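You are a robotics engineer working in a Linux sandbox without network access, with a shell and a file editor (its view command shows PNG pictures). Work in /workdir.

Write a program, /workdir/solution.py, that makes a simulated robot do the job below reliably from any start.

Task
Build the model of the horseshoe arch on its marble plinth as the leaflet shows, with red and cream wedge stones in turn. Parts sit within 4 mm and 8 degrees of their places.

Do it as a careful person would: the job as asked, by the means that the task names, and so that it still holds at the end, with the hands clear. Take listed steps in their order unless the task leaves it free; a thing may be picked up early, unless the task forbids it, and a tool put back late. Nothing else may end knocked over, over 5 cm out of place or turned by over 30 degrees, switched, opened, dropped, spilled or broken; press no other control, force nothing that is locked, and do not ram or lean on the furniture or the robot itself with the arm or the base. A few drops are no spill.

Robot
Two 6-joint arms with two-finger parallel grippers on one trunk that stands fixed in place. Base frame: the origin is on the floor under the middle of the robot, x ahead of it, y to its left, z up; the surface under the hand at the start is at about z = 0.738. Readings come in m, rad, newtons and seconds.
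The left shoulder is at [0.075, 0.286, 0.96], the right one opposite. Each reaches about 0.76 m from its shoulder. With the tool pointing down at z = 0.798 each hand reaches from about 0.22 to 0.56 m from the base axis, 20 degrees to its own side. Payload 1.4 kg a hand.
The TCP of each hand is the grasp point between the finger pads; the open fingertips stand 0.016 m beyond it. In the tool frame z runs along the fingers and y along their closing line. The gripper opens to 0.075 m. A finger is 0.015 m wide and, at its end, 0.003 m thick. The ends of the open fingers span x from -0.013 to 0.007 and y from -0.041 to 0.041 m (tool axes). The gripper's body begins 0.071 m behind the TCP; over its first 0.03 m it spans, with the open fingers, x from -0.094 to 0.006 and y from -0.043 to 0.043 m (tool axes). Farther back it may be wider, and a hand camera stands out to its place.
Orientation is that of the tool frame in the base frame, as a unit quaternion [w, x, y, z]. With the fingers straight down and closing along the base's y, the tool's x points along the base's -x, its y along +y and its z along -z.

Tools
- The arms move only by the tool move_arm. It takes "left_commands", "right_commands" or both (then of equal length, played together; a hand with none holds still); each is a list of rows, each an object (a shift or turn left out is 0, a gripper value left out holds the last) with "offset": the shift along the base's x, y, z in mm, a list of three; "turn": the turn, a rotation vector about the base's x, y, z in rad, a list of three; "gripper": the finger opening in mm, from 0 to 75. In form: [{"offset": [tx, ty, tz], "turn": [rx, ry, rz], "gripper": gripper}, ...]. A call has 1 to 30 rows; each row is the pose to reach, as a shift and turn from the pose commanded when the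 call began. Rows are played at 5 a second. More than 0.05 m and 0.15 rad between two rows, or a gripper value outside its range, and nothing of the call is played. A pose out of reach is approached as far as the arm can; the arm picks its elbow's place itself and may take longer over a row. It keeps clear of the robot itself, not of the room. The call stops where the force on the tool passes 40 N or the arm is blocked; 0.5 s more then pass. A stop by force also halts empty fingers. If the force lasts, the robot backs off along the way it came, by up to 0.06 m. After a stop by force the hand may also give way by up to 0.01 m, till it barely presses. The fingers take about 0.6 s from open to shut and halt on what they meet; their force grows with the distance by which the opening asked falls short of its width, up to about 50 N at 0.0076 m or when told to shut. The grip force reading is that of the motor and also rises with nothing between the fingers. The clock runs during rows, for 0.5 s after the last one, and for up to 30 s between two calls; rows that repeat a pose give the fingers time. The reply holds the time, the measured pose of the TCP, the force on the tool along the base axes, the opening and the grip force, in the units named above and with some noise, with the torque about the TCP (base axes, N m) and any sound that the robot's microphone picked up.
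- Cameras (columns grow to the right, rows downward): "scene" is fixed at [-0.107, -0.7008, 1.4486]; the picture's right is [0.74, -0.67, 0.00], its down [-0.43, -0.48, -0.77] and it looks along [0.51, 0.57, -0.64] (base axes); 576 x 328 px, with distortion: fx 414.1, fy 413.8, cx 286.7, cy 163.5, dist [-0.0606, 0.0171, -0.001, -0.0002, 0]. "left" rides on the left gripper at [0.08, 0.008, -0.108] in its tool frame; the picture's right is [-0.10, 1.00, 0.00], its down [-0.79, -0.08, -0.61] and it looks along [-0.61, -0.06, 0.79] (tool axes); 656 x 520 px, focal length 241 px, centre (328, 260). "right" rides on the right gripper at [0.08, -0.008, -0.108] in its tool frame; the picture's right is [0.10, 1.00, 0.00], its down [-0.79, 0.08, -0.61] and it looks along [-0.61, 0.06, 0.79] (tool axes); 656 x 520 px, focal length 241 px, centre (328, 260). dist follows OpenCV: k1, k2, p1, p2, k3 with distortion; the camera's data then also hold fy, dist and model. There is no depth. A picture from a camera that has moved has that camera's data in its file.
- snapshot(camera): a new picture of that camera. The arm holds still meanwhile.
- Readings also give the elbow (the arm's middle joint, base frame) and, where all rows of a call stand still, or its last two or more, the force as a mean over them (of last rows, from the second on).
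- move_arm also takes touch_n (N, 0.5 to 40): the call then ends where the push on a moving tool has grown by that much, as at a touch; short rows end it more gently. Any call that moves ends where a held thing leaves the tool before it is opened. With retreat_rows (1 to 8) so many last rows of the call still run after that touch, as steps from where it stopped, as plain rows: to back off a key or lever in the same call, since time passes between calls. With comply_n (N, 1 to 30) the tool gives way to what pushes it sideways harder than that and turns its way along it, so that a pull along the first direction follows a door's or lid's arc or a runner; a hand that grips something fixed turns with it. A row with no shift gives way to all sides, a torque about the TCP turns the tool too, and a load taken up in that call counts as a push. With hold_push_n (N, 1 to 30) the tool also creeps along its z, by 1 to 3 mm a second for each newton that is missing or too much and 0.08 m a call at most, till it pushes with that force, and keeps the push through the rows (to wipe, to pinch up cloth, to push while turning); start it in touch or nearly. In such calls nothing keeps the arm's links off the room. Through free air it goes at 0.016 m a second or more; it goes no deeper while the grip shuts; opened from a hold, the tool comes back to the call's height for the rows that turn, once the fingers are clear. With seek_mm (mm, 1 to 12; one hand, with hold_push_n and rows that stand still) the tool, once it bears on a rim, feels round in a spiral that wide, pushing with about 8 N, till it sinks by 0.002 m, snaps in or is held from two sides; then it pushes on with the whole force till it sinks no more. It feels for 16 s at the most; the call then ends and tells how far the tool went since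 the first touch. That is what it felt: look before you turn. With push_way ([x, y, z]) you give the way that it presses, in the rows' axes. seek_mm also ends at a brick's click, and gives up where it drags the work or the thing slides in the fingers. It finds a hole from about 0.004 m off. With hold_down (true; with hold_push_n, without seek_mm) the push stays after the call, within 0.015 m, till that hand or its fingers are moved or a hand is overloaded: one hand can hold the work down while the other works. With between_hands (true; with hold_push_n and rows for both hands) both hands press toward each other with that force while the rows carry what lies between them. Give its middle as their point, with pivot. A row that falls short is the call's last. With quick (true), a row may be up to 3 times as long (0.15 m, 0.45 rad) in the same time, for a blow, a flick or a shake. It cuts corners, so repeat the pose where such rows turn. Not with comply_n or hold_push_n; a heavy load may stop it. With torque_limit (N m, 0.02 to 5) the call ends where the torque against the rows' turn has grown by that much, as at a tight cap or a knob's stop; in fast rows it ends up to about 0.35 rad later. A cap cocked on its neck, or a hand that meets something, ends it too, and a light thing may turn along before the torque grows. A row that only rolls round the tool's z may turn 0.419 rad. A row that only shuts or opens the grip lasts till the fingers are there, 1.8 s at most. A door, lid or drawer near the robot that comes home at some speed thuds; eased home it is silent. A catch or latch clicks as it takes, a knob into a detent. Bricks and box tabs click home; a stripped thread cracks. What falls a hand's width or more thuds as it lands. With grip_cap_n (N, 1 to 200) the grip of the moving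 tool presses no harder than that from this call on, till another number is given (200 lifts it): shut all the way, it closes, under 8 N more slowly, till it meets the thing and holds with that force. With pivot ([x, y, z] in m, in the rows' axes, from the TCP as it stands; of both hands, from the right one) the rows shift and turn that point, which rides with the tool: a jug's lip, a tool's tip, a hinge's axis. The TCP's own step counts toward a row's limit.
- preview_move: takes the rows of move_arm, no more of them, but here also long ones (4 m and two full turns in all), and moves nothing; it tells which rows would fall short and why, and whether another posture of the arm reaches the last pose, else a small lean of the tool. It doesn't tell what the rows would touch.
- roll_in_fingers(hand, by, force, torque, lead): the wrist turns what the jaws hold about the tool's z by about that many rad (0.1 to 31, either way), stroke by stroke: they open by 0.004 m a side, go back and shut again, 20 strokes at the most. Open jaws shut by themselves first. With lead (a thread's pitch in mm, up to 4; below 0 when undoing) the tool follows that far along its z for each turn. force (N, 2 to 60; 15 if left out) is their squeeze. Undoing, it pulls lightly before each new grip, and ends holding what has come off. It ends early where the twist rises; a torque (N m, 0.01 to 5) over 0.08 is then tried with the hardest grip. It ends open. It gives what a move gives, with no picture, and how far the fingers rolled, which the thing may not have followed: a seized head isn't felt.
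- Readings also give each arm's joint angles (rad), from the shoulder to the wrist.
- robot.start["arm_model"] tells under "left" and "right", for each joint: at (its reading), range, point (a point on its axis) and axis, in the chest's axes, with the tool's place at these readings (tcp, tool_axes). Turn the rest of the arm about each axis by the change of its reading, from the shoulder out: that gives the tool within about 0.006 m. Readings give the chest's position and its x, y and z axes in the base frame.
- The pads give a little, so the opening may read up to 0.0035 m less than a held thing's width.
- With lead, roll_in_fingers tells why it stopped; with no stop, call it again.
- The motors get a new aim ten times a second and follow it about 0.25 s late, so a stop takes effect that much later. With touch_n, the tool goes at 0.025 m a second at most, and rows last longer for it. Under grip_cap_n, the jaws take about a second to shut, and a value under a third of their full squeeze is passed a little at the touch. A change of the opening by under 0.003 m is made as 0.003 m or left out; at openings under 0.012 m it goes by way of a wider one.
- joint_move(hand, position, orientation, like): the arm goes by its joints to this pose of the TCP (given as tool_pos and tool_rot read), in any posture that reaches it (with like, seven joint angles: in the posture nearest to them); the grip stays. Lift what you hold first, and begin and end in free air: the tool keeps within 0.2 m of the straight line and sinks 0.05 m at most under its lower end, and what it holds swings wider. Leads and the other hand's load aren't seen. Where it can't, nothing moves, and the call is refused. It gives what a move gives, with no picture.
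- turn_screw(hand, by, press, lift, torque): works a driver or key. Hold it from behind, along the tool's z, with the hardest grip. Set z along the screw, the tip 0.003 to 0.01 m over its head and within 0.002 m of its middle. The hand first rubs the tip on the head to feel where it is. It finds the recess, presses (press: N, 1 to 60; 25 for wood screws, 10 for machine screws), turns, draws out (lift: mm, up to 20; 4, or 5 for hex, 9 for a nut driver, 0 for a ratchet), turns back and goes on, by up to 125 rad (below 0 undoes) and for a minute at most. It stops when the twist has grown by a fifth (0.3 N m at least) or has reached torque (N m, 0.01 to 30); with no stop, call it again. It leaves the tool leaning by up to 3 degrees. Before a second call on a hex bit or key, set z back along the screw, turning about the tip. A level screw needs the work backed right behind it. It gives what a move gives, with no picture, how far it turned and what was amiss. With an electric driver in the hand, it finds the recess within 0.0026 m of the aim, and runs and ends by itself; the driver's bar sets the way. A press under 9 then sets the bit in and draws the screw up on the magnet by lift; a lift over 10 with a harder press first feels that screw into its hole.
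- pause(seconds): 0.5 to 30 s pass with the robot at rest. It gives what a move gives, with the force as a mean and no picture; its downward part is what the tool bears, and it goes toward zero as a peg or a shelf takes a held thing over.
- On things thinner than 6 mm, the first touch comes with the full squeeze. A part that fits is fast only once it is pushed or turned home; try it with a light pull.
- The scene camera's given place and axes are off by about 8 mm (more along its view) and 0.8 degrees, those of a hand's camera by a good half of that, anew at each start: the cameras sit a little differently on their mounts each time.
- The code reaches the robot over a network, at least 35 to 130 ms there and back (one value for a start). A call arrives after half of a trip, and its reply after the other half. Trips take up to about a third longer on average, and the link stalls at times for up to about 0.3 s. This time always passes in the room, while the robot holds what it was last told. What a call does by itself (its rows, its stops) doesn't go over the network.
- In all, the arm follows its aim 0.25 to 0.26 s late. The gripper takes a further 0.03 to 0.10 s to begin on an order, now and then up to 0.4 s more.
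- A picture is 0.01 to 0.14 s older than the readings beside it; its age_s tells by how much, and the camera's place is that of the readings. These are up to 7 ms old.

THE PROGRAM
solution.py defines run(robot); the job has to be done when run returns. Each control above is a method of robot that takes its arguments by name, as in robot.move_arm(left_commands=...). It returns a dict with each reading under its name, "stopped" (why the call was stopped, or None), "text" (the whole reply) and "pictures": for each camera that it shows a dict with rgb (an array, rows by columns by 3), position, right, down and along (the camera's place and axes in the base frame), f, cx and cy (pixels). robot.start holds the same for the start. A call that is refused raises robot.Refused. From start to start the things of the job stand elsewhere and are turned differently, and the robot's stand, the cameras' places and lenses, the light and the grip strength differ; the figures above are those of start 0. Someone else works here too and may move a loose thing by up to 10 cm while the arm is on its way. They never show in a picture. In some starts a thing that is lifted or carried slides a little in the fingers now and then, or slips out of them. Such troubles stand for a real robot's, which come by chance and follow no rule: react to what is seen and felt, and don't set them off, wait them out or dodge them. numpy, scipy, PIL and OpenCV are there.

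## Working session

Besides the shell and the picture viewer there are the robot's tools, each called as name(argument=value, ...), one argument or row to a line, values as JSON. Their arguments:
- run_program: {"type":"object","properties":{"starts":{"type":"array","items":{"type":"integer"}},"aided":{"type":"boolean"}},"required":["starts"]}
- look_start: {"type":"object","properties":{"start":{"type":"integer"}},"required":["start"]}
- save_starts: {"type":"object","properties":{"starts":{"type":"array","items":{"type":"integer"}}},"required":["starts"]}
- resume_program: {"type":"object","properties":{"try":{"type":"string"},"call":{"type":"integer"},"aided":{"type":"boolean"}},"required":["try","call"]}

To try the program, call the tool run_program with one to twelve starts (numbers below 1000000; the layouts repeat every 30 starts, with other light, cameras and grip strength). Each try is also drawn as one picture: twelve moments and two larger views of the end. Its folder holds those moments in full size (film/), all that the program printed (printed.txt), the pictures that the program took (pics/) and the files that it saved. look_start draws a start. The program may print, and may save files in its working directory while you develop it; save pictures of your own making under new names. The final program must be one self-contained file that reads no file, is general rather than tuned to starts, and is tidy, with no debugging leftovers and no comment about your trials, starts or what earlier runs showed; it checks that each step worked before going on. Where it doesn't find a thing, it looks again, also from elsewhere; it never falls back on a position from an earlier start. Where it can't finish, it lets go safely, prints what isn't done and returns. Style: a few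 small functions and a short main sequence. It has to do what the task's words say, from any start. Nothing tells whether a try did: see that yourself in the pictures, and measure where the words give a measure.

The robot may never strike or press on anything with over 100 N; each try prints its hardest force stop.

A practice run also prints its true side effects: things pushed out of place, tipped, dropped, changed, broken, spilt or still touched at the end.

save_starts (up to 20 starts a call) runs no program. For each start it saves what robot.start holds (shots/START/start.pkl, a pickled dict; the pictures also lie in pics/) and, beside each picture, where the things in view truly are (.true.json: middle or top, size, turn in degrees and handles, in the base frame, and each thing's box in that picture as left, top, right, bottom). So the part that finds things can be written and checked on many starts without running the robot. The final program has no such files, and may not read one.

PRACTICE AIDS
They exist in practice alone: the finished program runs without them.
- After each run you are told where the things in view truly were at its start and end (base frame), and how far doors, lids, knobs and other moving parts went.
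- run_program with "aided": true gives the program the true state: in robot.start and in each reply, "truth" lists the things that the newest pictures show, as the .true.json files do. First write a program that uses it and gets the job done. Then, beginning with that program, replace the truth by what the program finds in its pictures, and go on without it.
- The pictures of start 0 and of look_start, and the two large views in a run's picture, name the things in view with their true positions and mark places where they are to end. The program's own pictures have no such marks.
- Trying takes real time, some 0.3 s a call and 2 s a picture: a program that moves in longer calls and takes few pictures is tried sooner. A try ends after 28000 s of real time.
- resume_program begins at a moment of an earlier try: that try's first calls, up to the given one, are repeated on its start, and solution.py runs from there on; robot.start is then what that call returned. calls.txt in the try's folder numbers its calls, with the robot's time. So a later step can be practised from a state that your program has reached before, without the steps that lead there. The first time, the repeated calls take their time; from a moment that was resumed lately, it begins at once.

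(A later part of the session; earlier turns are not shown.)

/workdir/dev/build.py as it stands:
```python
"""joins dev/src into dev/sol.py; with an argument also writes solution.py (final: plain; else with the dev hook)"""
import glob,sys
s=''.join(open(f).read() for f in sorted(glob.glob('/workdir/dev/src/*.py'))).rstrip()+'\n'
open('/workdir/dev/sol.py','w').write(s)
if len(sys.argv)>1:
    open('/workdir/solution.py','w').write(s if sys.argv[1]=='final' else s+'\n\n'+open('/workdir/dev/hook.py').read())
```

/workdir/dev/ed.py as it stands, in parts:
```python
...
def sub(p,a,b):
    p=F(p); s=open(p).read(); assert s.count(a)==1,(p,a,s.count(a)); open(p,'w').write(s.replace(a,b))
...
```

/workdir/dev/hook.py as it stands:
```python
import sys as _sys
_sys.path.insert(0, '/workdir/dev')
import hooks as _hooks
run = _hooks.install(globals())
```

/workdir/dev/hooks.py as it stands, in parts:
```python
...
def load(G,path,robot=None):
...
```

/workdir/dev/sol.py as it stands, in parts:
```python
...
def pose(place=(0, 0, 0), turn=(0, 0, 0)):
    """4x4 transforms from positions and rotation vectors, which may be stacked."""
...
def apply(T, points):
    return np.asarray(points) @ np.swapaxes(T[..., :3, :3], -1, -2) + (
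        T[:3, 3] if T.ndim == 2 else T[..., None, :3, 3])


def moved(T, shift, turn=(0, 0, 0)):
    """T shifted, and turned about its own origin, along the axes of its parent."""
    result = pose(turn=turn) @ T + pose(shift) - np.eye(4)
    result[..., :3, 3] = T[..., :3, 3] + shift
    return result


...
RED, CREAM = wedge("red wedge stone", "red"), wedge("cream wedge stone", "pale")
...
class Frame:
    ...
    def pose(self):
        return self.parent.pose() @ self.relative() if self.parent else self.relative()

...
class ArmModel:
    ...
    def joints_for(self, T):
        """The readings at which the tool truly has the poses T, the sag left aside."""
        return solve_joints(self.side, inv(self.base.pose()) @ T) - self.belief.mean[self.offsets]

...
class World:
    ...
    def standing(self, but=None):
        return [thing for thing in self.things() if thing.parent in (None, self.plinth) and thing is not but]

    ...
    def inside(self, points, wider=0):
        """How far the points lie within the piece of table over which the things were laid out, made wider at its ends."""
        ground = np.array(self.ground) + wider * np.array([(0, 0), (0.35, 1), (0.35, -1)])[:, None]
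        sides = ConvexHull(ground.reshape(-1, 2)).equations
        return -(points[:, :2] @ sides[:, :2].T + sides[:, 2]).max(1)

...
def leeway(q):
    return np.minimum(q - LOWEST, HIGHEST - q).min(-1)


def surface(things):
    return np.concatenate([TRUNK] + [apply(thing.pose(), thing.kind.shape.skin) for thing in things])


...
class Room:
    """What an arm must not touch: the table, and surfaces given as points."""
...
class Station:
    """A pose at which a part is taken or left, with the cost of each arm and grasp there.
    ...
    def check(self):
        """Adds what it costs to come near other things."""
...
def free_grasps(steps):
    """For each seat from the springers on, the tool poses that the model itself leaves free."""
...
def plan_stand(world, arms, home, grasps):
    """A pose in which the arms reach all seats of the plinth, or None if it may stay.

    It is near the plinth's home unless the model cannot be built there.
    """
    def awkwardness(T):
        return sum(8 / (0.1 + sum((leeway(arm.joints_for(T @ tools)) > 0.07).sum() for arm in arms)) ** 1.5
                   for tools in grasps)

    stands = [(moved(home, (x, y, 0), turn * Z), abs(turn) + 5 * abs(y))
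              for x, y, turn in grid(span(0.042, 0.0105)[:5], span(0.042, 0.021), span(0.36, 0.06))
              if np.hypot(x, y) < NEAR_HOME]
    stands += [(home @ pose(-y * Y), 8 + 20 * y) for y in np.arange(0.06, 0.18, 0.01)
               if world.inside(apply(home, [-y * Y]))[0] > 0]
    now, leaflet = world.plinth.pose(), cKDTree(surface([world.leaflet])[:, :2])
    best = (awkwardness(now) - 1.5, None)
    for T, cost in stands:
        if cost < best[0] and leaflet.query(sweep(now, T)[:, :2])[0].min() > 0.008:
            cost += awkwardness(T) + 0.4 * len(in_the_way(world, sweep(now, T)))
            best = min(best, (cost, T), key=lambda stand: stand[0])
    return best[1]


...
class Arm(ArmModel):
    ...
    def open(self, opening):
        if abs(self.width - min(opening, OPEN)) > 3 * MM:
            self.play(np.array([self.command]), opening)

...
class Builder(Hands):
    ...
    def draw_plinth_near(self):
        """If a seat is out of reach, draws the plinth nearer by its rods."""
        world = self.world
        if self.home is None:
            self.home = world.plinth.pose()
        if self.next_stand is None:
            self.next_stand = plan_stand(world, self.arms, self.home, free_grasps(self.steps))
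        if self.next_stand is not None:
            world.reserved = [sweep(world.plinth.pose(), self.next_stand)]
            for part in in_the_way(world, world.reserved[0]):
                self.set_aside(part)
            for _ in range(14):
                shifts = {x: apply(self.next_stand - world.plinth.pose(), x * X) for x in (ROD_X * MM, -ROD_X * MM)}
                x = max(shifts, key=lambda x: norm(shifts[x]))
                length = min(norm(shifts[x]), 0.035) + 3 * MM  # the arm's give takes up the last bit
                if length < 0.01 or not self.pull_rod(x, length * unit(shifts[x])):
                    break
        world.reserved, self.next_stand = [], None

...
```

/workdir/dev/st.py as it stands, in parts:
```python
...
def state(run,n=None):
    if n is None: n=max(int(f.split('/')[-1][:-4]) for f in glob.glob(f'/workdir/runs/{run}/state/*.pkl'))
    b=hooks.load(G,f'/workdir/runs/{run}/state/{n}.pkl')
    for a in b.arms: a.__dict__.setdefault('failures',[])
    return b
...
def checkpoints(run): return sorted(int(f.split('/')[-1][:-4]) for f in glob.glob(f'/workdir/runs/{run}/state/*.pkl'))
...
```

```bash
cd /workdir/dev; export OMP_NUM_THREADS=1; sed -n 287,411p src/60_acting.py; ./lg.sh 083_start2049 0 200 170 | grep -iE "stand|pull_rod|PRINT|drag" | head -30
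```

```text
        view = self.arrive(arm, target(station.shifts[0]), opening)
        if part.seat:
            self.unchecked, part.astray = True, part.astray and not part.amiss()
            if part.amiss():
                raise Setback(f"the {part.kind.name} does not show where it was")
        elif part in self.world.parts:
            self.world.examine(view, part)
        way_out = [target(shift) for shift in station.shifts[-2::-1]]
        try:
            arm.glide(way_out[-1], settle=0.6)
            self.steer(arm, target, (1.1 if part.kind is FOOT else 1.8) * MM)
            held = inv(arm.pose()) @ target() @ inv(grasp)
            arm.shut()
            if not -5 * MM < arm.width - width < (25 if station.wide else 4) * MM:
                arm.open(opening)
                self.world.lose([part], "was not between the fingers")
            shift, turn = step_to(inv(grasp), held)
            doubt = (3, 1, 3, 150, 50, 150) if station.wide else (0.7, 0.3, 0.7, 12, 7 if part.kind.round else 20, 12)
            plumb = pose(PINCH, np.arctan2(arm.goal[2, 0], arm.goal[2, 2]) * Y)
            part.attach(arm, moved(inv(grasp), shift * (1, 0, 1), turn * Y), doubt, plumb)
            arm.load, part.seat, part.astray, part.picks, part.balks = part, None, False, part.picks + 1, 0
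            arm.borne = [(6, apply(part.relative(), part.kind.shape.middle), -part.kind.weight * Z)]
            way_out = [moved(arm.goal, shift) for shift in station.shifts[-2::-1]]
        finally:
            for T in way_out:
                arm.glide(T)
        self.look(arm)

    def place(self, station, choice):
        """Brings the held part to a seat or to a stop on the table, and lets go once it is there."""
        arm, grasp, _ = station.hold(choice)
        part, seat, plinth = arm.load, station.owner, self.world.plinth
        part.local = part.local @ inv(grasp @ part.relative())  # the same pose, as the plan sees it

        def target(shift):
            goal = plinth.pose() @ self.target_of(seat, shift) if seat else station.pose
            if seat and not part.kind.near(plinth.pose() @ seat.local, station.pose, 0.008, 0.1):
                raise Setback("the plinth was moved")
            if seat and part.amiss() or not part.kind.near(part.relative(), inv(grasp), 0.005, 0.2):
                raise Setback(f"the {part.kind.name} slid in the fingers")
            return moved(goal, shift) @ inv(part.relative())

        view = self.arrive(arm, target(station.shifts[0]), least=FAIR_MATCH if seat else FAINT_MATCH)
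        for guide in self.guides(seat) if seat else ():
            if not self.measure(view, guide, guide.seat):
                self.measure(None, guide, guide.seat)
            elif not guide.in_place():
                self.inspect([guide])
                raise Setback(f"the {guide.kind.name} seems to have moved")
        way_out = [target(shift) for shift in station.shifts[-2::-1]]
        try:
            if seat:
                self.unchecked = True
                self.insert(arm, station, target)
            else:
                arm.glide(target(station.shifts[-1]), 0.005, settle=0.5)
            arm.release()
            part.attach(None, station.again.pose, 1.5 * ON_TABLE)
            part.judged_from = np.inf
            if seat:
                self.measure(None, part, seat)
        finally:
            for T in way_out:
                arm.glide(T)
        view = self.look(arm)
        if seat and not (part.kind.round and self.measure(view, part, seat) and part.in_place()):
            self.inspect([part] if part.kind.round else self.arch(), [arm])

    def insert(self, arm, station, target):
        """Takes the held part onto its rod or into its groove; where it does not enter, aims anew."""
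        seat, (aim, home) = station.owner, station.shifts[1:]
        way, deep = unit(aim - home), norm(aim - home) > 0.02
        entered, slack = (aim - 0.013 * way, 3.5 * MM) if deep else (home, seat.slack)
        for attempt, aside in enumerate(np.outer((0, 0, 1, -1, 2, -2, 0), self.world.plinth.pose()[:3, 1] * MM)):
            self.steer(arm, lambda: target(aim + aside), 1.3 * MM)
            wedged = 2.5 * MM * (attempt == 6 and seat.kind in STONES)  # a wedged stone settles once it is free
            if self.advance_to(arm, target, entered + aside, way, slack + wedged):
                if not deep or self.advance_to(arm, target, home, way, seat.slack):
                    return
                depth = step_to(arm.pose(), target(entered))[0] @ way
                if depth > 6 * MM and seat.kind is not TYMPANUM:  # cocked on its rod, it slides on once it is free
                    return arm.glide(target(entered - depth * way))
                break
        raise Setback(f"the {station.kind.name} did not go in")

    def advance_to(self, arm, target, shift, way, slack):
        """Moves in against the way, gently; gives whether the part got to the shift."""
        stride = 5 * MM if arm.load.kind is TYMPANUM else 1.5 * MM  # a lingering panel would turn the springers
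        for beyond in (0, 1 * MM, 2 * MM):
            T = target(shift - beyond * way)
            free = arm.feel_to(T, max(stride, norm(step_to(arm.goal, T)[0]) / 30))
            self.look(arm)
            short = step_to(target(shift) @ pose(PINCH), arm.pose() @ pose(PINCH))[0]
            if short @ way < slack and norm(short) < slack + 3 * MM:
                return True
            if not free or short @ way > 5 * MM and beyond:
                break
        return False

    def carry(self, parts, seats):
        """Does the next pick or place that brings one of the parts to a seat, or else aside."""
        stations, choices = plan_transfer(self.world, self.arms, parts, seats)
        if stations:
            part = stations[0].owner
            held = part.parent in self.arms
            if held and part.picks > 3:  # the plans for this part go round in circles
                stations[1].blame(choices[0])
            try:
                (self.place if held else self.pick)(stations[held], choices[0])
            except Setback:
                stations[held].blame(choices[0])
                part.balks += 1
                raise
        return bool(stations)

    def set_aside(self, part, depth=3):
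        """Moves a part to a free spot, and before it whatever keeps the hand from it."""
        if part.parent in self.arms or self.carry([part], []):
            return self.carry([part], [])
        return depth and not part.seat and self.make_room(part, depth - 1)

    def make_room(self, part, depth=3):
        others = blockers(self.world, self.arms, part)
        self.world.reserved += [lane_to(self.arms, part, 0.25)] * bool(others)
27 plan_stand [left right] [715 32 738]
120 pull_rod -0.072 [-38 2 0]
138 pull_rod 0.072 [-38 1 0]
157 pull_rod 0.072 [-38 3 0]
175 pull_rod -0.072 [-38 5 0]
192 pull_rod 0.072 [-38 3 0]
```

```bash
cd /workdir/dev; export OMP_NUM_THREADS=1; cat > t1.py <<'E'
from st import *
from sol import *
b=state('083_start2049',907); w=b.world
print(w.plinth.pose()*1e3, b.home*1e3)
gr=free_grasps(b.steps)
def cnt(T): return [[int((leeway(a.joints_for(T@t))>0.07).sum()) for a in b.arms] for t in gr]
T=w.plinth.pose()
for dx in (0,-0.01,-0.02,-0.03,-0.04):
    print(dx,cnt(moved(T,dx*X)))
seat=b.seats[17]; axes=T[:3,:3].T
room=Room(surface(w.standing()))
for shifts,cost in seat.ways:
    s=Station(RED,T@seat.local,b.arms,room,shifts@axes,cost,seat)
    print(shifts*1e3,np.isfinite(s.costs).sum()); s.check(); print(np.isfinite(s.costs).sum(), s.costs.min())
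E
python t1.py
```

```text
[[ -38.6  999.3    0.   547.5]
 [-999.3  -38.6    0.    42. ]
 [   0.     0.  1000.   738. ]
 [   0.     0.     0.  1000. ]] [[ -49.3  998.8    0.   715.1]
 [-998.8  -49.3    0.    31.6]
 [   0.     0.  1000.   738. ]
 [   0.     0.     0.  1000. ]]
0 [[0, 18], [28, 0], [16, 15], [0, 127], [62, 0], [0, 90], [12, 0], [2, 40], [10, 0], [24, 16], [8, 25], [0, 0]]
-0.01 [[0, 20], [32, 0], [19, 16], [0, 133], [94, 0], [0, 97], [36, 0], [3, 42], [18, 2], [26, 20], [12, 26], [0, 0]]
-0.02 [[1, 20], [36, 0], [22, 16], [0, 130], [117, 0], [2, 97], [66, 0], [9, 49], [28, 2], [34, 23], [13, 34], [0, 0]]
-0.03 [[2, 22], [39, 0], [24, 18], [1, 130], [131, 0], [7, 93], [89, 0], [11, 54], [39, 9], [38, 27], [19, 34], [1, 1]]
-0.04 [[3, 23], [43, 1], [26, 18], [1, 132], [149, 0], [10, 92], [102, 2], [17, 57], [49, 9], [48, 31], [27, 41], [1, 1]]
[[ 0.  0. 44.]
 [ 0.  0. 11.]
 [ 0.  0.  3.]] 130
0 inf
[[ 0.  0. 22.]
 [ 0.  0. 11.]
 [ 0.  0.  3.]] 154
0 inf
```

```bash
cd /workdir/dev; export OMP_NUM_THREADS=1; cat > t2.py <<'E'
import json,glob
out=[]
for d in glob.glob('/workdir/shots/*'):
    for f in glob.glob(d+'/pics/*scene*.true.json')+glob.glob(d+'/*scene*.true.json'):
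        T=json.load(open(f))
        T=T if isinstance(T,list) else T.get('things',T)
        for t in T:
            if 'plinth' in t['name']:
                out.append((t.get('middle',t.get('top')),d.split('/')[-1]))
out.sort(key=lambda o:-o[0][0]); print(len(out)); print(out[:15]); print(out[-5:])
E
python t2.py; grep -n "def inside" -A12 src/40_finding.py; cat ed.py
```

```text
177:    def inside(self, points, wider=0):
178-        """How far the points lie within the piece of table over which the things were laid out, made wider at its ends."""
179-        ground = np.array(self.ground) + wider * np.array([(0, 0), (0.35, 1), (0.35, -1)])[:, None]
180-        sides = ConvexHull(ground.reshape(-1, 2)).equations
181-        return -(points[:, :2] @ sides[:, :2].T + sides[:, 2]).max(1)
182-
183-    def model_shows(self, least=FAIR_MATCH):
184-        """Whether the last picture, on the whole, bore out the plinth and what is built on it."""
185-        return sum(thing.share * (thing.match - least) for thing in self.things()
186-                   if self.plinth in (thing, thing.parent) and thing.match is not None) > -0.02
187-
188-    def forget(self, part):
189-        if part.confirmed():
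import glob
def F(n): return glob.glob(f'/workdir/dev/src/{n}_*.py')[0] if isinstance(n,int) else n
def sub(p,a,b):
    p=F(p); s=open(p).read(); assert s.count(a)==1,(p,a,s.count(a)); open(p,'w').write(s.replace(a,b))
def between(p,a,b,new):
    p=F(p); s=open(p).read(); assert s.count(a)==1,(a,s.count(a)); i=s.index(a); j=s.index(b,i+1) if b else len(s); open(p,'w').write(s[:i]+new+s[j:])Traceback (most recent call last):
  File "/workdir/dev/t2.py", line 10, in <module>
    out.sort(key=lambda o:-o[0][0]); print(len(out)); print(out[:15]); print(out[-5:])
    ~~~~~~~~^^^^^^^^^^^^^^^^^^^^^^^
  File "/workdir/dev/t2.py", line 10, in <lambda>
    out.sort(key=lambda o:-o[0][0]); print(len(out)); print(out[:15]); print(out[-5:])
                           ~~~~^^^
TypeError: 'NoneType' object is not subscriptable
```

```bash
cd /workdir/dev; export OMP_NUM_THREADS=1; python - <<'E'
import json,glob
f=glob.glob('/workdir/shots/2049/**/*scene*.true.json',recursive=True)[0]
T=json.load(open(f))
print([t for t in (T if isinstance(T,list) else T['things']) if 'plinth' in t['name']])
E
```

```text
[{'name': 'marble plinth', 'centre': [0.711, 0.023, 0.829], 'size': [0.26, 0.1, 0.16], 'yaw': -94.0, 'tilt': 0, 'foot_top_z': [0.749, 0.909], 'box': [266, 120, 339, 204]}]
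```

```bash
cd /workdir/dev; export OMP_NUM_THREADS=1; sed -i "s/t.get('middle',t.get('top'))/t['centre']/" t2.py; python t2.py; cat hooks.py | head -150; cat cfg0.json
```

```text
190
[([0.711, 0.023, 0.829], '2049'), ([0.656, 0.126, 0.829], '2066'), ([0.651, -0.007, 0.829], '2074'), ([0.633, -0.024, 0.829], '28'), ([0.616, -0.019, 0.829], '2023'), ([0.605, 0.116, 0.821], '2073'), ([0.605, 0.116, 0.821], '2043'), ([0.605, 0.116, 0.819], '2013'), ([0.588, 0.063, 0.829], '25'), ([0.584, -0.007, 0.83], '65'), ([0.551, 0.003, 0.811], '34'), ([0.537, 0.043, 0.822], '2050'), ([0.537, 0.043, 0.819], '2020'), ([0.537, 0.043, 0.824], '70'), ([0.537, 0.043, 0.825], '10')]
[([0.435, 0.118, 0.827], '2081'), ([0.435, 0.118, 0.81], '2021'), ([0.429, -0.009, 0.822], '14'), ([0.429, -0.009, 0.818], '2024'), ([0.429, -0.009, 0.815], '44')]
"""dev only: logging, overlays, checkpoints"""
import os,time,pickle,traceback,json,io,types,sys
import numpy as np, cv2
from numpy.linalg import norm,inv
np.set_printoptions(precision=1,suppress=True,linewidth=200)

def named(G):
    d={k:v for k,v in G.items() if isinstance(v,type) and v.__module__==G['__name__'] or isinstance(v,(G['Kind'],G['Shape']))}
    for k,v in list(d.items()):
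        if isinstance(v,G['Kind']): d[k+'.shape']=v.shape
    return d
def dump(G,obj,path,robot):
    ids={id(v):k for k,v in named(G).items()}; ids[id(robot)]='robot'
    ids.update({id(s):f'seat{i}' for i,s in enumerate(obj.seats)})
    class P(pickle.Pickler):
        def persistent_id(self,o): return ids.get(id(o))
    with open(path,'wb') as f: P(f).dump(obj)
def load(G,path,robot=None):
    d=named(G); d['robot']=robot
    d.update({f'seat{i}':s for i,s in enumerate(s for st in G['building_steps']() for s in st)})
    class U(pickle.Unpickler):
        def persistent_load(self,k): return d[k]
    b=U(open(path,'rb')).load()
    for f in b.world.things()+[x for a in b.arms for x in (a.base,a.camera,a.outline)]:
        if not hasattr(f,'hinge'): f.hinge=G['pose'](f.pivot); f.local=inv(f.hinge)@f.local
    for a in b.arms:
        for k,v in dict(world=b.world,borne=[],unsure=0,failures=[]).items(): a.__dict__.setdefault(k,v)
    for p in b.world.parts: p.__dict__.setdefault('picks',0)
    for a in b.arms: a.__dict__.setdefault('stopped_at',None)
    for k,v in dict(unchecked=False,home=None,drawn_far=False).items(): b.__dict__.setdefault(k,v)
    return b
def short(kind): return kind.name.replace('column ','').split()[0]
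def overlay(G,world,view,rgb,scale=2):
    im=cv2.resize(np.ascontiguousarray(rgb[...,::-1]),None,fx=scale,fy=scale,interpolation=cv2.INTER_CUBIC)
    shapes=[(t,t.kind.shape,inv(t.pose())) for t in world.things()]
    hand=[(s,inv(T)) for s,T in view.arm.blinds()]
    for t in world.things():
        px=view.outline(t.kind.shape,t.pose(),hand+[(s,b) for o,s,b in shapes if o is not t],300)[0]
        c=(0,255,0) if (t.match or 0)>G['GOOD_MATCH'] else (0,255,255) if (t.match or 0)>G['FAIR_MATCH'] else (255,0,255)
        for u,v in (px+.5)*scale-.5: cv2.circle(im,(int(round(u*4)),int(round(v*4))),2,c,-1,cv2.LINE_AA,2)
        if len(px): cv2.putText(im,f"{short(t.kind)[:3]}{int(100*(t.match or 0))}",tuple(int(x) for x in px[px[:,1].argmin()]*scale-(20,6)),0,.4,c)
    return im

class Proxy:
    def __init__(self,robot):
        self.r=robot; self.start=robot.start; self.Refused=robot.Refused; self.n=0; self.pics=0; self.t=robot.start['time']; self.last=None; self.truth={}; self.dropper=None
        self.rec=open('replies.pkl','wb'); pickle.dump(robot.start,self.rec)
    def __getattr__(self,name):
        def call(**kw):
            self.n+=1
            fake=name=='move_arm' and self.dropper and self.dropper(kw)
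            r=getattr(self.r,name)(**kw)
            if fake: r=dict(r,stopped='practice: it left the tool')
            self.last=r; self.t=r.get('time',self.t)
            if r.get('pictures'): self.pics+=1
            if r.get('truth'): self.truth=r['truth']
            pickle.dump((self.n,name,kw,{k:({c:{a:b for a,b in p.items() if a!='rgb'} for c,p in v.items()} if k=='pictures' else v) for k,v in r.items()}),self.rec); self.rec.flush()
            return r
        return call

def install(G):
    B=G['Builder']; real=G['run']; S=types.SimpleNamespace(robot=None,depth=0,t0=time.time(),b=None)
    cfg=json.load(open('/workdir/dev/cfg.json'))
    def log(*a):
        with open('log.txt','a') as f: print(f"{S.robot.n:4d} {S.robot.t:5.0f} {time.process_time():4.0f} "+' '*S.depth,*a,file=f)
    G['log']=log
    def show(a):
        if isinstance(a,G['Station']): return f"St({short(a.kind)} {(a.pose[:3,3]*1e3).round()}{' wide' if a.wide else ''})"
        if isinstance(a,G['Thing']): return f"{short(a.kind)}{(a.middle()[:2]*1e3).round()}"
        if isinstance(a,G['Seat']): return f"seat{S.b.seats.index(a)}"
        if isinstance(a,G['ArmModel']): return a.hand
        if isinstance(a,np.ndarray) and a.size>16 or isinstance(a,list) and len(a)>6: return '.'
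        if isinstance(a,np.ndarray): return str(((a[:3,3] if a.ndim==2 else a)*1e3).round())
        if isinstance(a,(list,tuple)): return '['+' '.join(map(show,a))+']'
        if isinstance(a,(float,np.floating)): return f'{a:.4g}'
        if isinstance(a,(int,str,bool,np.integer,np.bool_,type(None))): return str(a)
        return '.'
    def trace(owner,name,extra=None):
        f=owner[name] if isinstance(owner,dict) else getattr(owner,name,None)
        if f is None: return
        def g(*a,**k):
            log(name,*[show(x) for x in a if show(x)!='.'],extra(*a) if extra else ''); S.depth+=1
            try:
                r=f(*a,**k)
                if r is not None and show(r)!='.': log('->',show(r))
                return r
            except G['Setback'] as e:
                if not getattr(e,'logged',0): log('!! SETBACK',e); e.logged=1
                raise
            finally: S.depth-=1
        if isinstance(owner,dict): owner[name]=g
        else: setattr(owner,name,g)
    def grasp(b,st,ch,*_):
        arm,g,w=st.hold(ch); T=st.pose@g
        return f"{arm.hand} tilt {np.degrees(np.arccos(-T[2,2])):.0f} grip {G['apply'](g,G['PINCH'])*1e3} w{w*1e3:.0f} cost {st.costs.min(2).ravel()[ch]:.1f} q {np.degrees(arm.joints_for(T)).round()}"
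    for n in cfg.get('trace',[]): trace(B,n,grasp if n in('pick','place') else None)
    for n in ('plan_transfer','plan_stand','blockers'): trace(G,n)
    for n in ('forget','find_plinth'): trace(G['World'],n)
    look=B.look
    def look2(self,arm,*a,**k):
        v=look(self,arm,*a,**k); w=self.world; sh,tu=G['step_to'](arm.goal,arm.pose())
        near=sorted([t for t in w.parts if t.match is not None],key=lambda t:norm(t.middle()-arm.pose()[:3,3]))[:2]
        low=[t for t in w.things() if t.match is not None and t.match<G['FAIR_MATCH'] and t.share>.5]
        f=lambda t:f"{short(t.kind)[:3]} {t.match:.2f}/{t.share:.1f}"
        log(f"pic{S.robot.pics} {arm.hand[0]} off {sh*1e3} {(tu*1e3).round()} w{arm.width*1e3:.1f} n{len(w.parts)}",*[f(t) for t in ([w.plinth] if w.plinth and w.plinth.match else [])+near],'LOW' if low else '',*[show(t) for t in low],
            f"load {w.belief.mean[arm.load.slot]*1e3}" if arm.load else '')
        if cfg.get('overlay',1):
            os.makedirs('ov',exist_ok=True); cv2.imwrite(f'ov/{S.robot.pics:03d}.jpg',overlay(G,w,v,S.robot.last['pictures'][arm.hand]['rgb']),[1,88])
        return v
    B.look=look2
    insp=B.inspect
    def insp2(self,parts,*a):
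        insp(self,parts,*a)
        log('  arch',*[f"s{self.seats.index(p.seat)}{((p.relative()-p.seat.local)[:3,3]*1e3)}{np.degrees(p.kind.offset(p.relative(),p.seat.local)[1]):.0f}m{100*(p.match or 0):.0f}".replace(' ',',').replace(',,',',').replace('[,','[') for p in parts])
    B.inspect=insp2
    adv=B.advance
    def adv2(self):
        S.b=self; os.makedirs('state',exist_ok=True); dump(G,self,f'state/{S.robot.n}.pkl',S.robot); log('== advance')
        done=sum(p.seat is not None for p in self.world.parts)
        if done>=cfg.get('stop_after',99) or os.path.exists('/workdir/STOP') or os.path.exists('STOP') or S.robot.t>cfg.get('max_time',6000): raise KeyboardInterrupt
        return adv(self)
    B.advance=adv2
    init=B.__init__
    def init2(self,robot):
        if cfg.get('states') and robot.start['time']>0:
            def miss(s):
                f=open(f'/workdir/runs/{s[0]}/replies.pkl','rb'); pickle.load(f); q={}
                while True:
                    n,_,_,r=pickle.load(f); q.update(r)
                    if n==s[1]: return abs(q['time']-robot.start['time'])*.001+sum(norm(np.subtract(q[k],robot.start[k])) for k in ('left_tool_pos','right_tool_pos'))
            cfg['state']='/workdir/runs/%s/state/%d.pkl'%tuple(min(cfg['states'],key=miss))
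        if cfg.get('state') and robot.start['time']>0:
            self.__dict__.update(load(G,cfg['state'],robot).__dict__); robot.n=int(os.path.basename(cfg['state'])[:-4])
            for a in self.arms: a.__dict__.setdefault('failures',[])
            self.__dict__.setdefault('pushes',0); self.__dict__.setdefault('next_stand',None)
            if cfg.get('more'): cfg['stop_after']=cfg['more']+sum(p.seat is not None for p in self.world.parts); cfg['max_time']=robot.start['time']+cfg.get('span',500)
            if cfg.get('patch'): exec(cfg['patch'],G,{'self':self})
        else:
            init(self,robot)
            if cfg.get('patch'): exec(cfg['patch'],G,{'self':self})
        S.b=self
    B.__init__=init2
    def run(robot):
        S.robot=Proxy(robot); cv2.setNumThreads(1)
        if cfg.get('drop'):
            rng=np.random.default_rng(int(abs(robot.start['left_tool_pos'][0])*1e6)+cfg.get('seed',0)); D=dict(part=None,rows=None,done=set())
            def dropper(kw):
                arm=next((a for a in S.b.arms if a.load),None)
                if not arm: D['part']=None; return
                if arm.load is not D['part']:
{"max_time": 4500, "trace": ["survey", "look_at", "inspect", "pick", "place", "advance_to", "push_home", "set_aside", "make_room", "pull_rod", "draw_plinth_near", "fetch_shut_in", "shove", "raise_panel", "free", "push_plinth", "push"]}
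```

```bash
cd /workdir/dev; export OMP_NUM_THREADS=1; python - <<'E'
from ed import *
sub(50,"np.arange(0.06, 0.18, 0.01)","np.arange(0.06, 0.28, 0.01)")
sub(60,"for _ in range(14):","for _ in range(22):")
E
python build.py x; cat > t1.py <<'E'
from st import *
from sol import *
print(checkpoints('083_start2049'))
b=state('083_start2049',checkpoints('083_start2049')[1]); w=b.world
print(b.home[:3,3]*1e3, w.plinth.pose()[:3,3]*1e3)
for y in np.arange(0.06,0.28,0.02): print(round(y,2), w.inside(apply(b.home,[-y*Y]))*1e3)
T=plan_stand(w,b.arms,b.home,free_grasps(b.steps)); print(None if T is None else T[:3,3]*1e3)
E
python t1.py; awk 'length>120 {print FILENAME": "FNR": "length}' src/*.py; python -m pyflakes sol.py 2>&1 | head
```

```text
[0, 273, 302, 318, 328, 351, 359, 379, 388, 408, 416, 431, 442, 461, 470, 473, 487, 505, 515, 529, 545, 555, 574, 583, 598, 601, 609, 622, 630, 637, 645, 658, 666, 673, 685, 693, 701, 716, 724, 731, 739, 755, 764, 771, 779, 795, 804, 811, 819, 832, 843, 850, 858, 874, 890, 907, 922, 937, 952, 967, 982, 997]
[715.1  31.6 738. ] [547.   41.6 738. ]
0.06 [109.3]
0.08 [129.3]
0.1 [128.8]
0.12 [109.2]
0.14 [89.5]
0.16 [69.9]
0.18 [50.3]
0.2 [30.6]
0.22 [11.]
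0.24 [-8.6]
0.26 [-28.3]
0.28 [-47.9]
[495.4  42.5 738. ]
src/20_parts.py: 216: 125
src/20_parts.py: 227: 125
src/40_finding.py: 178: 123
src/40_finding.py: 373: 123
src/50_planning.py: 202: 124
src/50_planning.py: 307: 122
src/50_planning.py: 343: 121
src/60_acting.py: 139: 122
src/60_acting.py: 222: 126
src/60_acting.py: 225: 121
src/60_acting.py: 239: 121
src/60_acting.py: 286: 126
python3.13: No module named pyflakes
```

```bash
cd /workdir/dev; cat src/10_geometry.py src/20_parts.py
```

```text
"""Builds the model of the horseshoe arch on its plinth.

The hand cameras match edge models of the parts to the pictures.  One Kalman filter holds
the poses of all things together with the errors of the arms.  Each part is then carried to
its seat, if need be by way of a free spot on the table, and every step is checked by sight.
Lengths are in metres, except in the tables of shapes, which are in millimetres.
"""
from contextlib import suppress
from copy import copy
from itertools import product

import cv2
import numpy as np
from numpy.linalg import inv, norm
from scipy.spatial import ConvexHull, cKDTree
from scipy.spatial.transform import Rotation

MM = 0.001
TABLE = 0.738  # The world frame is tied to the table top; the arms' height above it is estimated.
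X, Y, Z = np.eye(3)
RANDOM = np.random.default_rng(0)


class Setback(Exception):
    """A step did not work; the scene has to be looked at and planned anew."""


# ---------------------------------------------------------------- geometry

def pose(place=(0, 0, 0), turn=(0, 0, 0)):
    """4x4 transforms from positions and rotation vectors, which may be stacked."""
    place, turn = np.broadcast_arrays(np.asarray(place, float), np.asarray(turn, float))
    T = np.zeros(place.shape[:-1] + (4, 4))
    matrices = Rotation.from_rotvec(turn.reshape(-1, 3).copy()).as_matrix()
    T[..., :3, :3], T[..., :3, 3], T[..., 3, 3] = matrices.reshape(place.shape + (3,)), place, 1
    return T


def spins(axis, count, span=2 * np.pi):
    return pose(turn=np.outer(np.arange(count) * span / count, axis))


def apply(T, points):
    return np.asarray(points) @ np.swapaxes(T[..., :3, :3], -1, -2) + (
        T[:3, 3] if T.ndim == 2 else T[..., None, :3, 3])


def moved(T, shift, turn=(0, 0, 0)):
    """T shifted, and turned about its own origin, along the axes of its parent."""
    result = pose(turn=turn) @ T + pose(shift) - np.eye(4)
    result[..., :3, 3] = T[..., :3, 3] + shift
    return result


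def step_to(A, B):
    """The shift and turn that take pose A to pose B."""
    turn = Rotation.from_matrix(B[..., :3, :3] @ np.swapaxes(A[..., :3, :3], -1, -2))
    return B[..., :3, 3] - A[..., :3, 3], turn.as_rotvec()


def unit(v):
    return v / np.maximum(norm(v, axis=-1, keepdims=True), 1e-12)


def turn_onto(a, b):
    """The shortest turn that takes direction a to direction b."""
    axis = np.cross(a, b)
    return unit(axis if norm(axis) > 1e-9 else Y) * np.arctan2(norm(axis), np.dot(a, b))


def facing(place, way):
    """The upright pose at a place whose x axis runs along the way."""
    return pose(place, np.arctan2(way[1], way[0]) * Z)


def grid(*axes):
    return np.stack(np.meshgrid(*axes, indexing="ij"), -1).reshape(-1, len(axes)).astype(float)


def span(reach, step):
    return np.arange(-round(reach / step), round(reach / step) + 1) * step


# ---------------------------------------------------------------- shapes

def lathe(profile, x=0, sides=36):
    """The rings of a round body with the given (radius, height) profile."""
    a = np.arange(sides) * 2 * np.pi / sides
    return np.array([np.c_[x + r * np.cos(a), r * np.sin(a), 0 * a + z] for r, z in profile]) * MM


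def prism(profile, front, back):
    """The two rings of a prism with the given (x, z) profile."""
    x, z = np.array(profile, float).T
    return np.array([np.c_[x, 0 * x + y, z] for y in (front, back)]) * MM


def box(x, y, z):
    return prism([(x[0], z[0]), (x[1], z[0]), (x[1], z[1]), (x[0], z[1])], *y)


def body_edges(rings):
    """Each edge of a body as its two ends and the normals of the faces that meet there."""
    ahead, axis = np.roll(rings, -1, 1), unit(rings[-1].mean(0) - rings[0].mean(0))
    sense = np.sign(np.cross(rings[0], ahead[0]).sum(0) @ axis)
    walls = sense * unit(np.cross(ahead[:-1] - rings[:-1], rings[1:] - rings[:-1]))
    cap = np.broadcast_to(axis, walls[:1].shape)
    faces = np.concatenate([-cap, walls, cap])
    around = np.stack([rings, ahead, faces[:-1], faces[1:]], 2)
    along = np.stack([rings[:-1], rings[1:], walls, np.roll(walls, 1, 1)], 2)
    return np.concatenate([around, along]).reshape(-1, 4, 3)


def line_on(points, normal):
    """The edges of a line that is drawn on a face."""
    normals = np.broadcast_to(normal, points[1:].shape)
    return np.stack([points[:-1], points[1:], normals, normals], 1)


def skin(corners, spacing):
    """Points spread over the convex hull of the corners."""
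    triangles = corners[ConvexHull(corners).simplices]
    areas = norm(np.cross(*np.swapaxes(triangles[:, 1:] - triangles[:, :1], 0, 1)), axis=1)
    picks = RANDOM.choice(len(areas), int(areas.sum() / spacing ** 2), p=areas / areas.sum())
    return np.einsum("ij,ijk->ik", RANDOM.dirichlet([1, 1, 1], len(picks)), triangles[picks])


class Shape:
    """Points on the edges of a thing, and the convex pieces that it fills."""

    def __init__(self, bodies, lines=(), pieces=None, spacing=3 * MM):
        edges = np.concatenate([body_edges(body) for body in bodies] + list(lines))
        counts = np.ceil(norm(edges[:, 1] - edges[:, 0], axis=1) / spacing).astype(int)
        share = np.concatenate([(np.arange(n) + 0.5) / n for n in counts])[:, None]
        edges = np.repeat(edges, counts, 0)
        self.points = edges[:, 0] * (1 - share) + edges[:, 1] * share
        self.tangents, self.normals = unit(edges[:, 1] - edges[:, 0]), edges[:, 2:]
        fold = (edges[:, 2] * edges[:, 3]).sum(1)
        self.sharp = (fold < 0.9) | (fold > 0.99999)
        self.pieces = [piece.reshape(-1, 3) for piece in pieces or bodies]
        self.planes = [np.unique(ConvexHull(p).equations.round(6), axis=0) for p in self.pieces]
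        self.corners = np.concatenate(self.pieces)
        self.skin = np.concatenate([self.points] + [skin(p, spacing) for p in self.pieces])
        self.middle = (self.points.min(0) + self.points.max(0)) / 2
        self.radius = norm(self.corners - self.middle, axis=1).max()

    def hides(self, eye, points, margin):
        """Which of the points this shape, grown by the margin, hides from the eye."""
        rays = points - eye
        nearest = np.clip(rays @ (self.middle - eye) / (rays * rays).sum(1), 0, 1)
        close = norm(eye + rays * nearest[:, None] - self.middle, axis=1) < self.radius + margin
        hidden = np.zeros(len(points), bool)
        for planes in self.planes if close.any() else ():
            slope = rays[close] @ planes[:, :3].T + 1e-12
            cut = (margin - planes[:, :3] @ eye - planes[:, 3]) / slope
            enters = np.where(slope < 0, cut, 0).max(1).clip(min=0)
            hidden[close] |= enters < np.where(slope > 0, cut, 1).min(1).clip(max=1)
        return hidden

    def edges_seen(self, eye):
        """Indices of the edge points that show from the eye."""
        facing = np.einsum("ijk,ik->ij", self.normals, unit(eye - self.points))
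        seen = np.flatnonzero((facing.prod(1) < 0) | self.sharp & (facing.min(1) > 0.12))
        return seen[~self.hides(eye, self.points[seen], -0.4 * MM)]


# ---------------------------------------------------------------- the kit

ROD_X, ROD_TOP, PLINTH_TOP = 72, 160, 22
ARCH_CENTRE, STONE_RADIUS = 27.5, 74.1  # above the tympanum's foot; of a wedge's middle
PINCH = np.array([-0.5, 0, 11]) * MM  # the point of the tool frame that is put on a part's grip
POINTING_DOWN = pose(turn=np.pi * Y)


class Kind:
    """A kind of thing: its shape and colour, how it can lie and how it can be held.

    weight: in newtons
    likes:  turns that leave it looking the same
    downs:  its directions that can point down on the table, the usual one first
    steady: in how many of these it can be set down
    grips:  (point between the pads, closing direction, width, cost); those that cost
            2 or more only serve to bring it to a better place on the table
    """

    def __init__(self, name, shape, colour="pale", likes=spins(Z, 1), downs=(-Z,), steady=1, grips=(), weight=0):
        self.name, self.shape, self.colour, self.likes, self.weight = name, shape, colour, likes, weight
        self.round, self.steady = len(likes) > 2, steady
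        self.clearness = {"teal": 0.75, "black": 0.9}.get(colour, 1)  # dark things show fewer edges
        self.rests = [self.resting(unit(np.array(down, float))) for down in downs]
        grasps = [(pose(np.multiply(point, MM), turn_onto(Y, closing)) @ lean @ POINTING_DOWN
                   @ flip @ pose(-PINCH), width * MM, cost)
                  for point, closing, width, cost in grips
                  for lean, flip in product(spins(Y, 60), spins(Z, 1 if len(likes) > 1 else 2))]
        self.grasps, self.widths, self.costs = (np.array([g[i] for g in grasps]) for i in range(3))
        self.margins = np.ones(len(grasps))

    def offset(self, A, B):
        """The distance and the angle between two poses of it, as far as they can be told apart."""
        angle = (norm(turn_onto(A[:3, 2], B[:3, 2])) if self.round
                 else norm(step_to(A @ self.likes, B)[1], axis=1).min())
        return norm(apply(A, self.shape.middle) - apply(B, self.shape.middle)), angle

    def near(self, A, B, distance, angle):
        return np.all(np.less(self.offset(A, B), (distance, angle)))

    def held_by(self, grasp, width):
        """This kind with one more grasp: the one by which a hand holds it now, which needs less margin."""
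        closing = np.abs(self.grasps[self.costs < 2, :3, 1] @ grasp[:3, 1]).max()
        kind = copy(self)
        kind.grasps, kind.widths = np.r_[self.grasps, [grasp]], np.r_[self.widths, width]
        kind.costs = np.r_[self.costs, 1.5 if self.round or closing > 0.985 else 3]
        kind.margins = np.r_[self.margins, 0.5]
        return kind

    def lies_flat(self, T):
        return any(((T @ self.likes)[:, 2, :3] @ rest[2, :3]).max() > 0.9999 for rest in self.rests)

    def resting(self, down):
        """The pose in which it lies on the table over the origin with that direction down."""
        T = pose(turn=turn_onto(down, -Z))
        x, y, _ = apply(T, self.shape.middle)
        return moved(T, [-x, -y, TABLE - apply(T, self.shape.corners)[:, 2].min()])


def bore(height):
    rims = lathe([(3.3, 0), (3.3, height)], sides=16)
    return [line_on(np.r_[rim, rim[:1]], normal) for rim, normal in zip(rims, (-Z, Z))]


def turned_part(name, profile, width, heights, downs, steady, weight):
    grips = [((0, 0, z), Y, width, 0.1 * i) for i, z in enumerate(heights)]
    grips += [((share * width, 0, z), Y, width, cost)
              for share, z, cost in ((-0.13, heights[-1], 1), (0.26, 4, 3))]
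    shape = Shape([lathe(profile)], bore(profile[-1][1]))
    return Kind(name, shape, likes=spins(Z, 24), downs=downs, steady=steady, grips=grips, weight=weight)


def springer():
    side = np.array([(23, 0), (23, 36), (-16.4, 36), (-16.9, 29), (-18.3, 22), (-20.7, 15),
                     (-24, 8), (-32, 8), (-32, 0)])
    pieces = [prism(side[i], -15, 15) for i in ([0, 1, 2, 4], [0, 4, 6], [0, 6, 7, 8])]
    grips = [((1, 0, 20), Y, 30, 0), ((2, 0, 28), Y, 30, 0.3), ((3, 0, 31), X, 40.5, 1.5),
             ((-12, 0, 28), Y, 30, 2), ((18, 0, 28), Y, 30, 2)]
    return Kind("springer block", Shape([prism(side, -15, 15)], bore(36), pieces),
                downs=(-Z, X, Z, Y, -Y, (-28, 0, 15.6)), steady=5, grips=grips, weight=1.05)


def tympanum():
    def disc(radius):
        low = np.arcsin(ARCH_CENTRE / radius)
        a = np.linspace(-low, np.pi + low, 40)
        return np.c_[radius * np.cos(a), ARCH_CENTRE + radius * np.sin(a)]

    bodies = [prism(disc(61.4), -18.45, -15.9), prism(disc(55), -15.9, 15.9),
              prism(disc(61.4), 15.9, 18.45)]
    borders = [line_on(ring, face) for ring, face in zip(prism(disc(56.7), -18.45, 18.45), (-Y, Y))]
    grips = [((0, 0, 58), Y, 36.9, 0), ((0, 0, 70), Y, 36.9, 0.4), ((-20, 0, 68), Y, 36.9, 2)]
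    return Kind("tympanum panel", Shape(bodies, borders), "teal", spins(Z, 2), (-Z, Y), grips=grips, weight=1.87)


def wedge(name, colour):
    side = [(-9.4, -19.45), (9.4, -19.45), (16.3, 19.45), (-16.3, 19.45)]
    grips = [((0, 0, 4), Y, 30, 0), ((0, 0, 9), Y, 30, 0.2), ((0, 0, 13), Y, 30, 0.8), ((0, 0, 13), X, 32, 3)]
    for s in (1, -1):
        grips += [((5 * s, 0, 11), Y, 30, 0.5), ((3.5 * s, 0, 14), Y, 30, 0.9), ((8 * s, 0, 14), Y, 30, 1),
                  ((3 * s, 6, 0), Z, 38.9, 2), ((3 * s, 6, 0), -Z, 38.9, 2)]
    return Kind(name, Shape([prism(side, -15, 15)]), colour, spins(Z, 2),
                ((38.9, 0, -6.9), -Z, Y, Z), steady=4, grips=grips, weight=0.68)


FOOT = turned_part("column foot", [(19.6, 0), (19.6, 7.6), (14.5, 16)], 38.5, (7.5, 8.7, 9.8), (-Z, Z, X), 3, 0.46)
SHAFT = turned_part("column shaft", [(11.8, 0), (11.8, 70)], 24, (53, 60), (-Z, X), 2, 0.8)
CAPITAL = turned_part("column capital", [(13.8, 0), (20.75, 12.7), (20.75, 24)], 41, (15, 18),
                      (-Z, Z, X, (12.7, 0, -6.95)), 3, 0.65)
SPRINGER, TYMPANUM = springer(), tympanum()
RED, CREAM = wedge("red wedge stone", "red"), wedge("cream wedge stone", "pale")
STONES = (RED, CREAM)
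STOCK = {TYMPANUM: 1, FOOT: 2, SHAFT: 2, CAPITAL: 2, SPRINGER: 2, RED: 5, CREAM: 4}
PLINTH = Kind("marble plinth", colour="black", likes=spins(Z, 2), shape=Shape(
    [box((-129.7, 129.7), (-49.3, 49.3), (0, 21))]  # the bevel makes it look lower than it is
    + [lathe([(3, 21), (3, ROD_TOP - 4), (1, ROD_TOP)], x, 16) for x in (ROD_X, -ROD_X)]))
ROD = Kind("rod", PLINTH.shape, likes=spins(Z, 24),
           grips=[((0, 0, z), Y, 16, z / 40) for z in (35, 45, 55, 65, 75, 88)])
OUTER_FACE = Kind("outer face of a stone", RED.shape, likes=spins(Z, 2), grips=[((0, 0, 26), Y, 0, 0)])
BESIDE = Kind("floor beside a part", RED.shape, likes=spins(Z, 24), grips=[((0, 0, 11), Y, 0, 0)])
LEAFLET = Kind("leaflet", Shape(
    [], [line_on(np.array([(-97, -210.4, 5), (-97, 210.4, 5), (53.7, 210.4, 265.6),
                           (53.7, -210.4, 265.6), (-97, -210.4, 5)]) * MM, (-0.75 ** 0.5, 0, 0.5))],
    [prism([(-97, 0), (-97, 5), (53.7, 265.6), (97, 0)], -210.4, 210.4)], spacing=8 * MM))


class Seat:
    """A part's place in the plinth's frame, and the ways to bring it there.

    ways:   the part's shifts from the seat on arrival, while aiming and at release, and a cost
    doubts: how far it may shift and turn along its own axes once it is let go, and if it is knocked
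    slack:  how far short of the release it may stop and still end up in its place
    low:    whether it is a stone's seat that can be reached by a level push
    """

    def __init__(self, kind, place, turn, ways, doubts, slack, low=False):
        self.kind, self.local = kind, pose(np.multiply(place, MM), turn)
        self.ways = [(np.array(shifts) * MM, cost) for shifts, cost in ways]
        self.doubts, self.slack, self.low = np.array(doubts), slack * MM, low

    def rests_on(self, other):
        (x, _, z), (other_x, _, other_z) = self.local[:3, 3], other.local[:3, 3]
        return z > other_z and x * other_x >= 0


def rod_seat(kind, side, z):
    above = (ROD_TOP + 5 - z) * Z
    gaps = (2, 20, 35, 48, 60) if kind is FOOT else (1,)  # the rod may bar the palm
    ways = [([above + 12 * Z, above, gap * Z], 0.03 * gap) for gap in gaps]
    doubts = np.multiply([(0.2, 0.2, 0.3, 3, 3, 20), (0.3, 0.3, 2, 5, 5, 200), (0.3, 0.3, 8, 5, 5, 700)],
                         (1, 1, 1, 1, 1, not kind.round))
    return Seat(kind, (side * ROD_X, 0, z), (side < 0) * np.pi * Z, ways, doubts, 4 if kind.round else 2.5)


def stone_seat(kind, lean, centre):
    out = np.array([np.sin(lean), 0, np.cos(lean)])
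    up = np.sign(lean) * np.cross(out, Y)
    steep, level = abs(lean) < 0.5, abs(lean) > 1.2
    gap, slack = (3, 2) if steep else (-1, 2.3) if level else (0.3, 1.3)  # a steep stone slides home by itself
    last = [11 * out + 3 * up, gap * out + 0.8 * up]
    ways = [([14 * out + rise * Z, *last], cost) for rise, cost in ((30 if steep else 16, 0), (8, 1))]
    doubts = [(0.7, 0.5, 1.5, 25, 8, 5), (2, 1, 6, 150, 20, 10), (2, 7, 8, 350, 20, 20)]
    return Seat(kind, centre * Z + STONE_RADIUS * out, lean * Y, ways, doubts, slack, abs(lean) > 0.9)


def building_steps():
    """The seats in the leaflet's order; those of one step may be filled in any order."""
    steps, z = [], PLINTH_TOP
    for kind, height in ((FOOT, 16), (SHAFT, 70), (CAPITAL, 24), (SPRINGER, 8)):
        steps.append([rod_seat(kind, side, z) for side in (1, -1)])
        z += height
    doubts = [(0.6, 0.6, 0.4, 4, 4, 12), (1.5, 2.5, 1.5, 12, 12, 35)]
    steps.append([Seat(TYMPANUM, z * Z, 0 * Z, [([44 * Z, 33 * Z, 0 * Z], 0)], doubts, 2.5)])
    for i, kind in enumerate((RED, CREAM, RED, CREAM, RED)):
        steps.append([stone_seat(kind, np.radians(lean), z + ARCH_CENTRE)
                      for lean in sorted({80 - 20 * i, 20 * i - 80}, reverse=True)])
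    return steps


# ---------------------------------------------------------------- the robot's build

SIDES = {"left": 1, "right": -1}
LOWEST = np.array([-2.583, -1.535, 0.35, -1.535, 0.035, -2.059])
HIGHEST = np.array([3.019, 2.059, 3.054, 1.535, 3.106, 2.059])
SHOULDER, UPPER_ARM, FOREARM, CROOK, WRIST = 0.02, 0.264, 0.25224, 0.24018, 0.074
TCP = np.array([0.044, 0, 0.1663])
WEIGHTS = [(1, (0, 0, 0.13), -13.7 * Z), (2, (-0.05, 0, 0.12), -9.3 * Z), (3, (-0.03, 0, 0.06), -4.4 * Z),
           (4, (0, 0, 0.035), -3.9 * Z), (5, (0, 0, 0.08), -5.9 * Z)]  # link, where its weight acts, and N
GIVE = np.array([0, 0.55, 0.55, 6, 6, 0]) * 1e-3  # rad per N m that the motors do not see
STIFFNESS = np.array([80, 80, 80, 10, 10, 10])  # N m per rad that a motor trails its command
OPEN = 75 * MM
FINGER_SIDE = np.array([(5.5, 16, 3.5), (-6, 16, 3.5), (-18, 3, 4), (-35, -15, 6), (-51, -28, 8),
                        (-95, -51, 10), (-95, -70, 20), (5.5, -70, 26), (5.5, -46, 25)])  # x, z, thick
FINGERS = {s: Shape([prism(FINGER_SIDE[:, :2], 0, s * FINGER_SIDE[:, 2])], spacing=0.02)
           for s in (1, -1)}
PALM = Shape([box((-94, 12), (-65, 65), (-200, -66))], spacing=0.02)
FINGER_OUTLINE = np.array([(4, 59.8, -42.1), (4, 46.1, -9.4), (5, 40.6, 16.5), (5, 37.8, 15.6),
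                           (-6, 37.9, 16.5), (-18, 38, 3.7), (-48, 40.4, -26.5)]) * MM
OPEN_HAND = Kind("open hand", Shape(
    [], [line_on(FINGER_OUTLINE * (1, s, 1), X) for s in (1, -1)], PALM.pieces[:1], 2 * MM))


def touch(name, tools, costs):
    """A place for the shut fingertips, with the tool poses that put them there."""
    kind = Kind(name, PALM)
    kind.grasps, kind.costs, kind.widths, kind.margins = tools, costs, np.zeros(len(tools)), np.ones(len(tools))
    return kind


def rake(name, roll, x):
    """A place for the lower edge of the shut fingertips, at this x of the tool, from which they draw along x.

    The hand lies on its side, by the roll, since so it reaches farthest.
    """
    turn, lean, side = grid(span(0.5, 0.25), np.arange(0.6, 1.12, 0.03), (1, -1)).T
    tools = pose(turn=np.outer(turn, Z)) @ pose(turn=np.outer(lean, Y)) @ POINTING_DOWN @ pose(turn=np.outer(side * roll, Z))
    tips = (np.outer(side, 3.5 * Y) + (x, 0, 16)) * MM
    return touch(name, tools @ pose(-tips), 12 * np.abs(turn) + 30 * (lean - 0.97).clip(min=0))


def hook(name, needed, wanted):
    """A place for one corner of the shut fingertips, which hooks onto an edge there and draws it along x.

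    The tips have to stand out from the fingers in the needed directions, and should in the wanted ones.
    Each is given by its degrees from straight up and round from x; the first picks the corner.
    """
    tools = (spins(Z, 24)[:, None, None] @ pose(turn=np.outer(span(1.2, 0.24), X))[:, None] @ spins(Y, 60)).reshape(-1, 4, 4)
    corners = np.concatenate([finger.corners for finger in FINGERS.values()])
    directions = Rotation.from_euler("yz", needed + wanted, degrees=True).apply(Z)
    foremost = corners[(apply(tools, corners) @ directions.T).argmax(1)]
    blunt = foremost[..., 2] < corners[:, 2].max()
    usable = ~blunt[:, :len(needed)].any(1)
    return touch(name, (tools @ pose(-foremost[:, 0]))[usable], 2.5 * blunt[usable].sum(1))


BROW = rake("far edge of a part's top", 1.47, -5.5)  # the finger's back lies level across the edge
BORE = rake("rim of a bore", 1.89, 5.5)  # one corner dips in
FLANGE = hook("underside of a flange", [(66, 0), (172, 180)], [(62, 20), (62, -20), (52, 0)])


def link_poses(side, q):
    """The poses of the six links and of the tool, seen from the arm's base."""
    places = [(0, 0, 0), SHOULDER * X, UPPER_ARM * Z, (-0.06, 0, 0.245), WRIST * Z, (0, 0, 0), TCP]
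    angles = (q - np.pi / 2 * np.eye(6)[4]) @ np.eye(6, 7)
    links = pose(places, joint_axes(side) * angles[..., None])
    for i in range(1, 7):
        links[..., i, :, :] = links[..., i - 1, :, :] @ links[..., i, :, :]
    return links


def joint_axes(side):
    return np.array([-side * Z, Y, Y, Y, -side * X, -side * Z, 0 * Z])


def solve_joints(side, T):
    """Joint angles for tool poses seen from the arm's base; out of reach the elbow is all but straight."""
    x, z = T[..., :3, 0], T[..., :3, 2]
    wrist = T[..., :3, 3] - T[..., :3, :3] @ TCP
    heading = np.arctan2(wrist[..., 1], wrist[..., 0])
    c, s = np.cos(heading), np.sin(heading)
    pitch = np.arctan2(z[..., 0] * c + z[..., 1] * s, z[..., 2]) % (2 * np.pi)
    swing = np.arcsin(np.clip(z[..., 1] * c - z[..., 0] * s, -1, 1))
    out = np.hypot(wrist[..., 0], wrist[..., 1]) - SHOULDER - WRIST * np.sin(pitch)
    up = wrist[..., 2] - WRIST * np.cos(pitch)
    cosine = (out ** 2 + up ** 2 - UPPER_ARM ** 2 - FOREARM ** 2) / (2 * UPPER_ARM * FOREARM)
    elbow = np.arccos(np.clip(cosine, -1, np.cos(0.06)))
    lift = np.arctan2(out, up) - np.arctan2(FOREARM * np.sin(elbow), UPPER_ARM + FOREARM * np.cos(elbow))
    unrolled = np.stack([np.cos(pitch) * c, np.cos(pitch) * s, -np.sin(pitch)], -1)
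    roll = np.arctan2((np.cross(unrolled, x) * z).sum(-1), (unrolled * x).sum(-1))
    return np.stack([-side * heading, lift, elbow + CROOK, pitch - lift - elbow - CROOK,
                     np.pi / 2 + side * swing, -side * roll], -1)


def stretch(q):
    """From 0 to 1, how near the arm is to being straight, where its readings err in other ways."""
    return np.clip((0.8 - q[..., 2]) / 0.35, 0, 1)


def joint_torques(side, q, forces):
    links = link_poses(side, q)
    axes = np.einsum("ijk,ik->ij", links[:6, :3, :3], joint_axes(side)[:6])
    return sum((np.cross(apply(links[i], centre) - links[:6, :3, 3], force) * axes).sum(1) * (np.arange(6) <= i)
               for i, centre, force in forces)


def sag(side, q):
    """How far the arm's weight bends each joint beyond its reading."""
    torque = joint_torques(side, q, WEIGHTS)
    return torque * GIVE + 0.002 * np.tanh(torque / 0.05)
```

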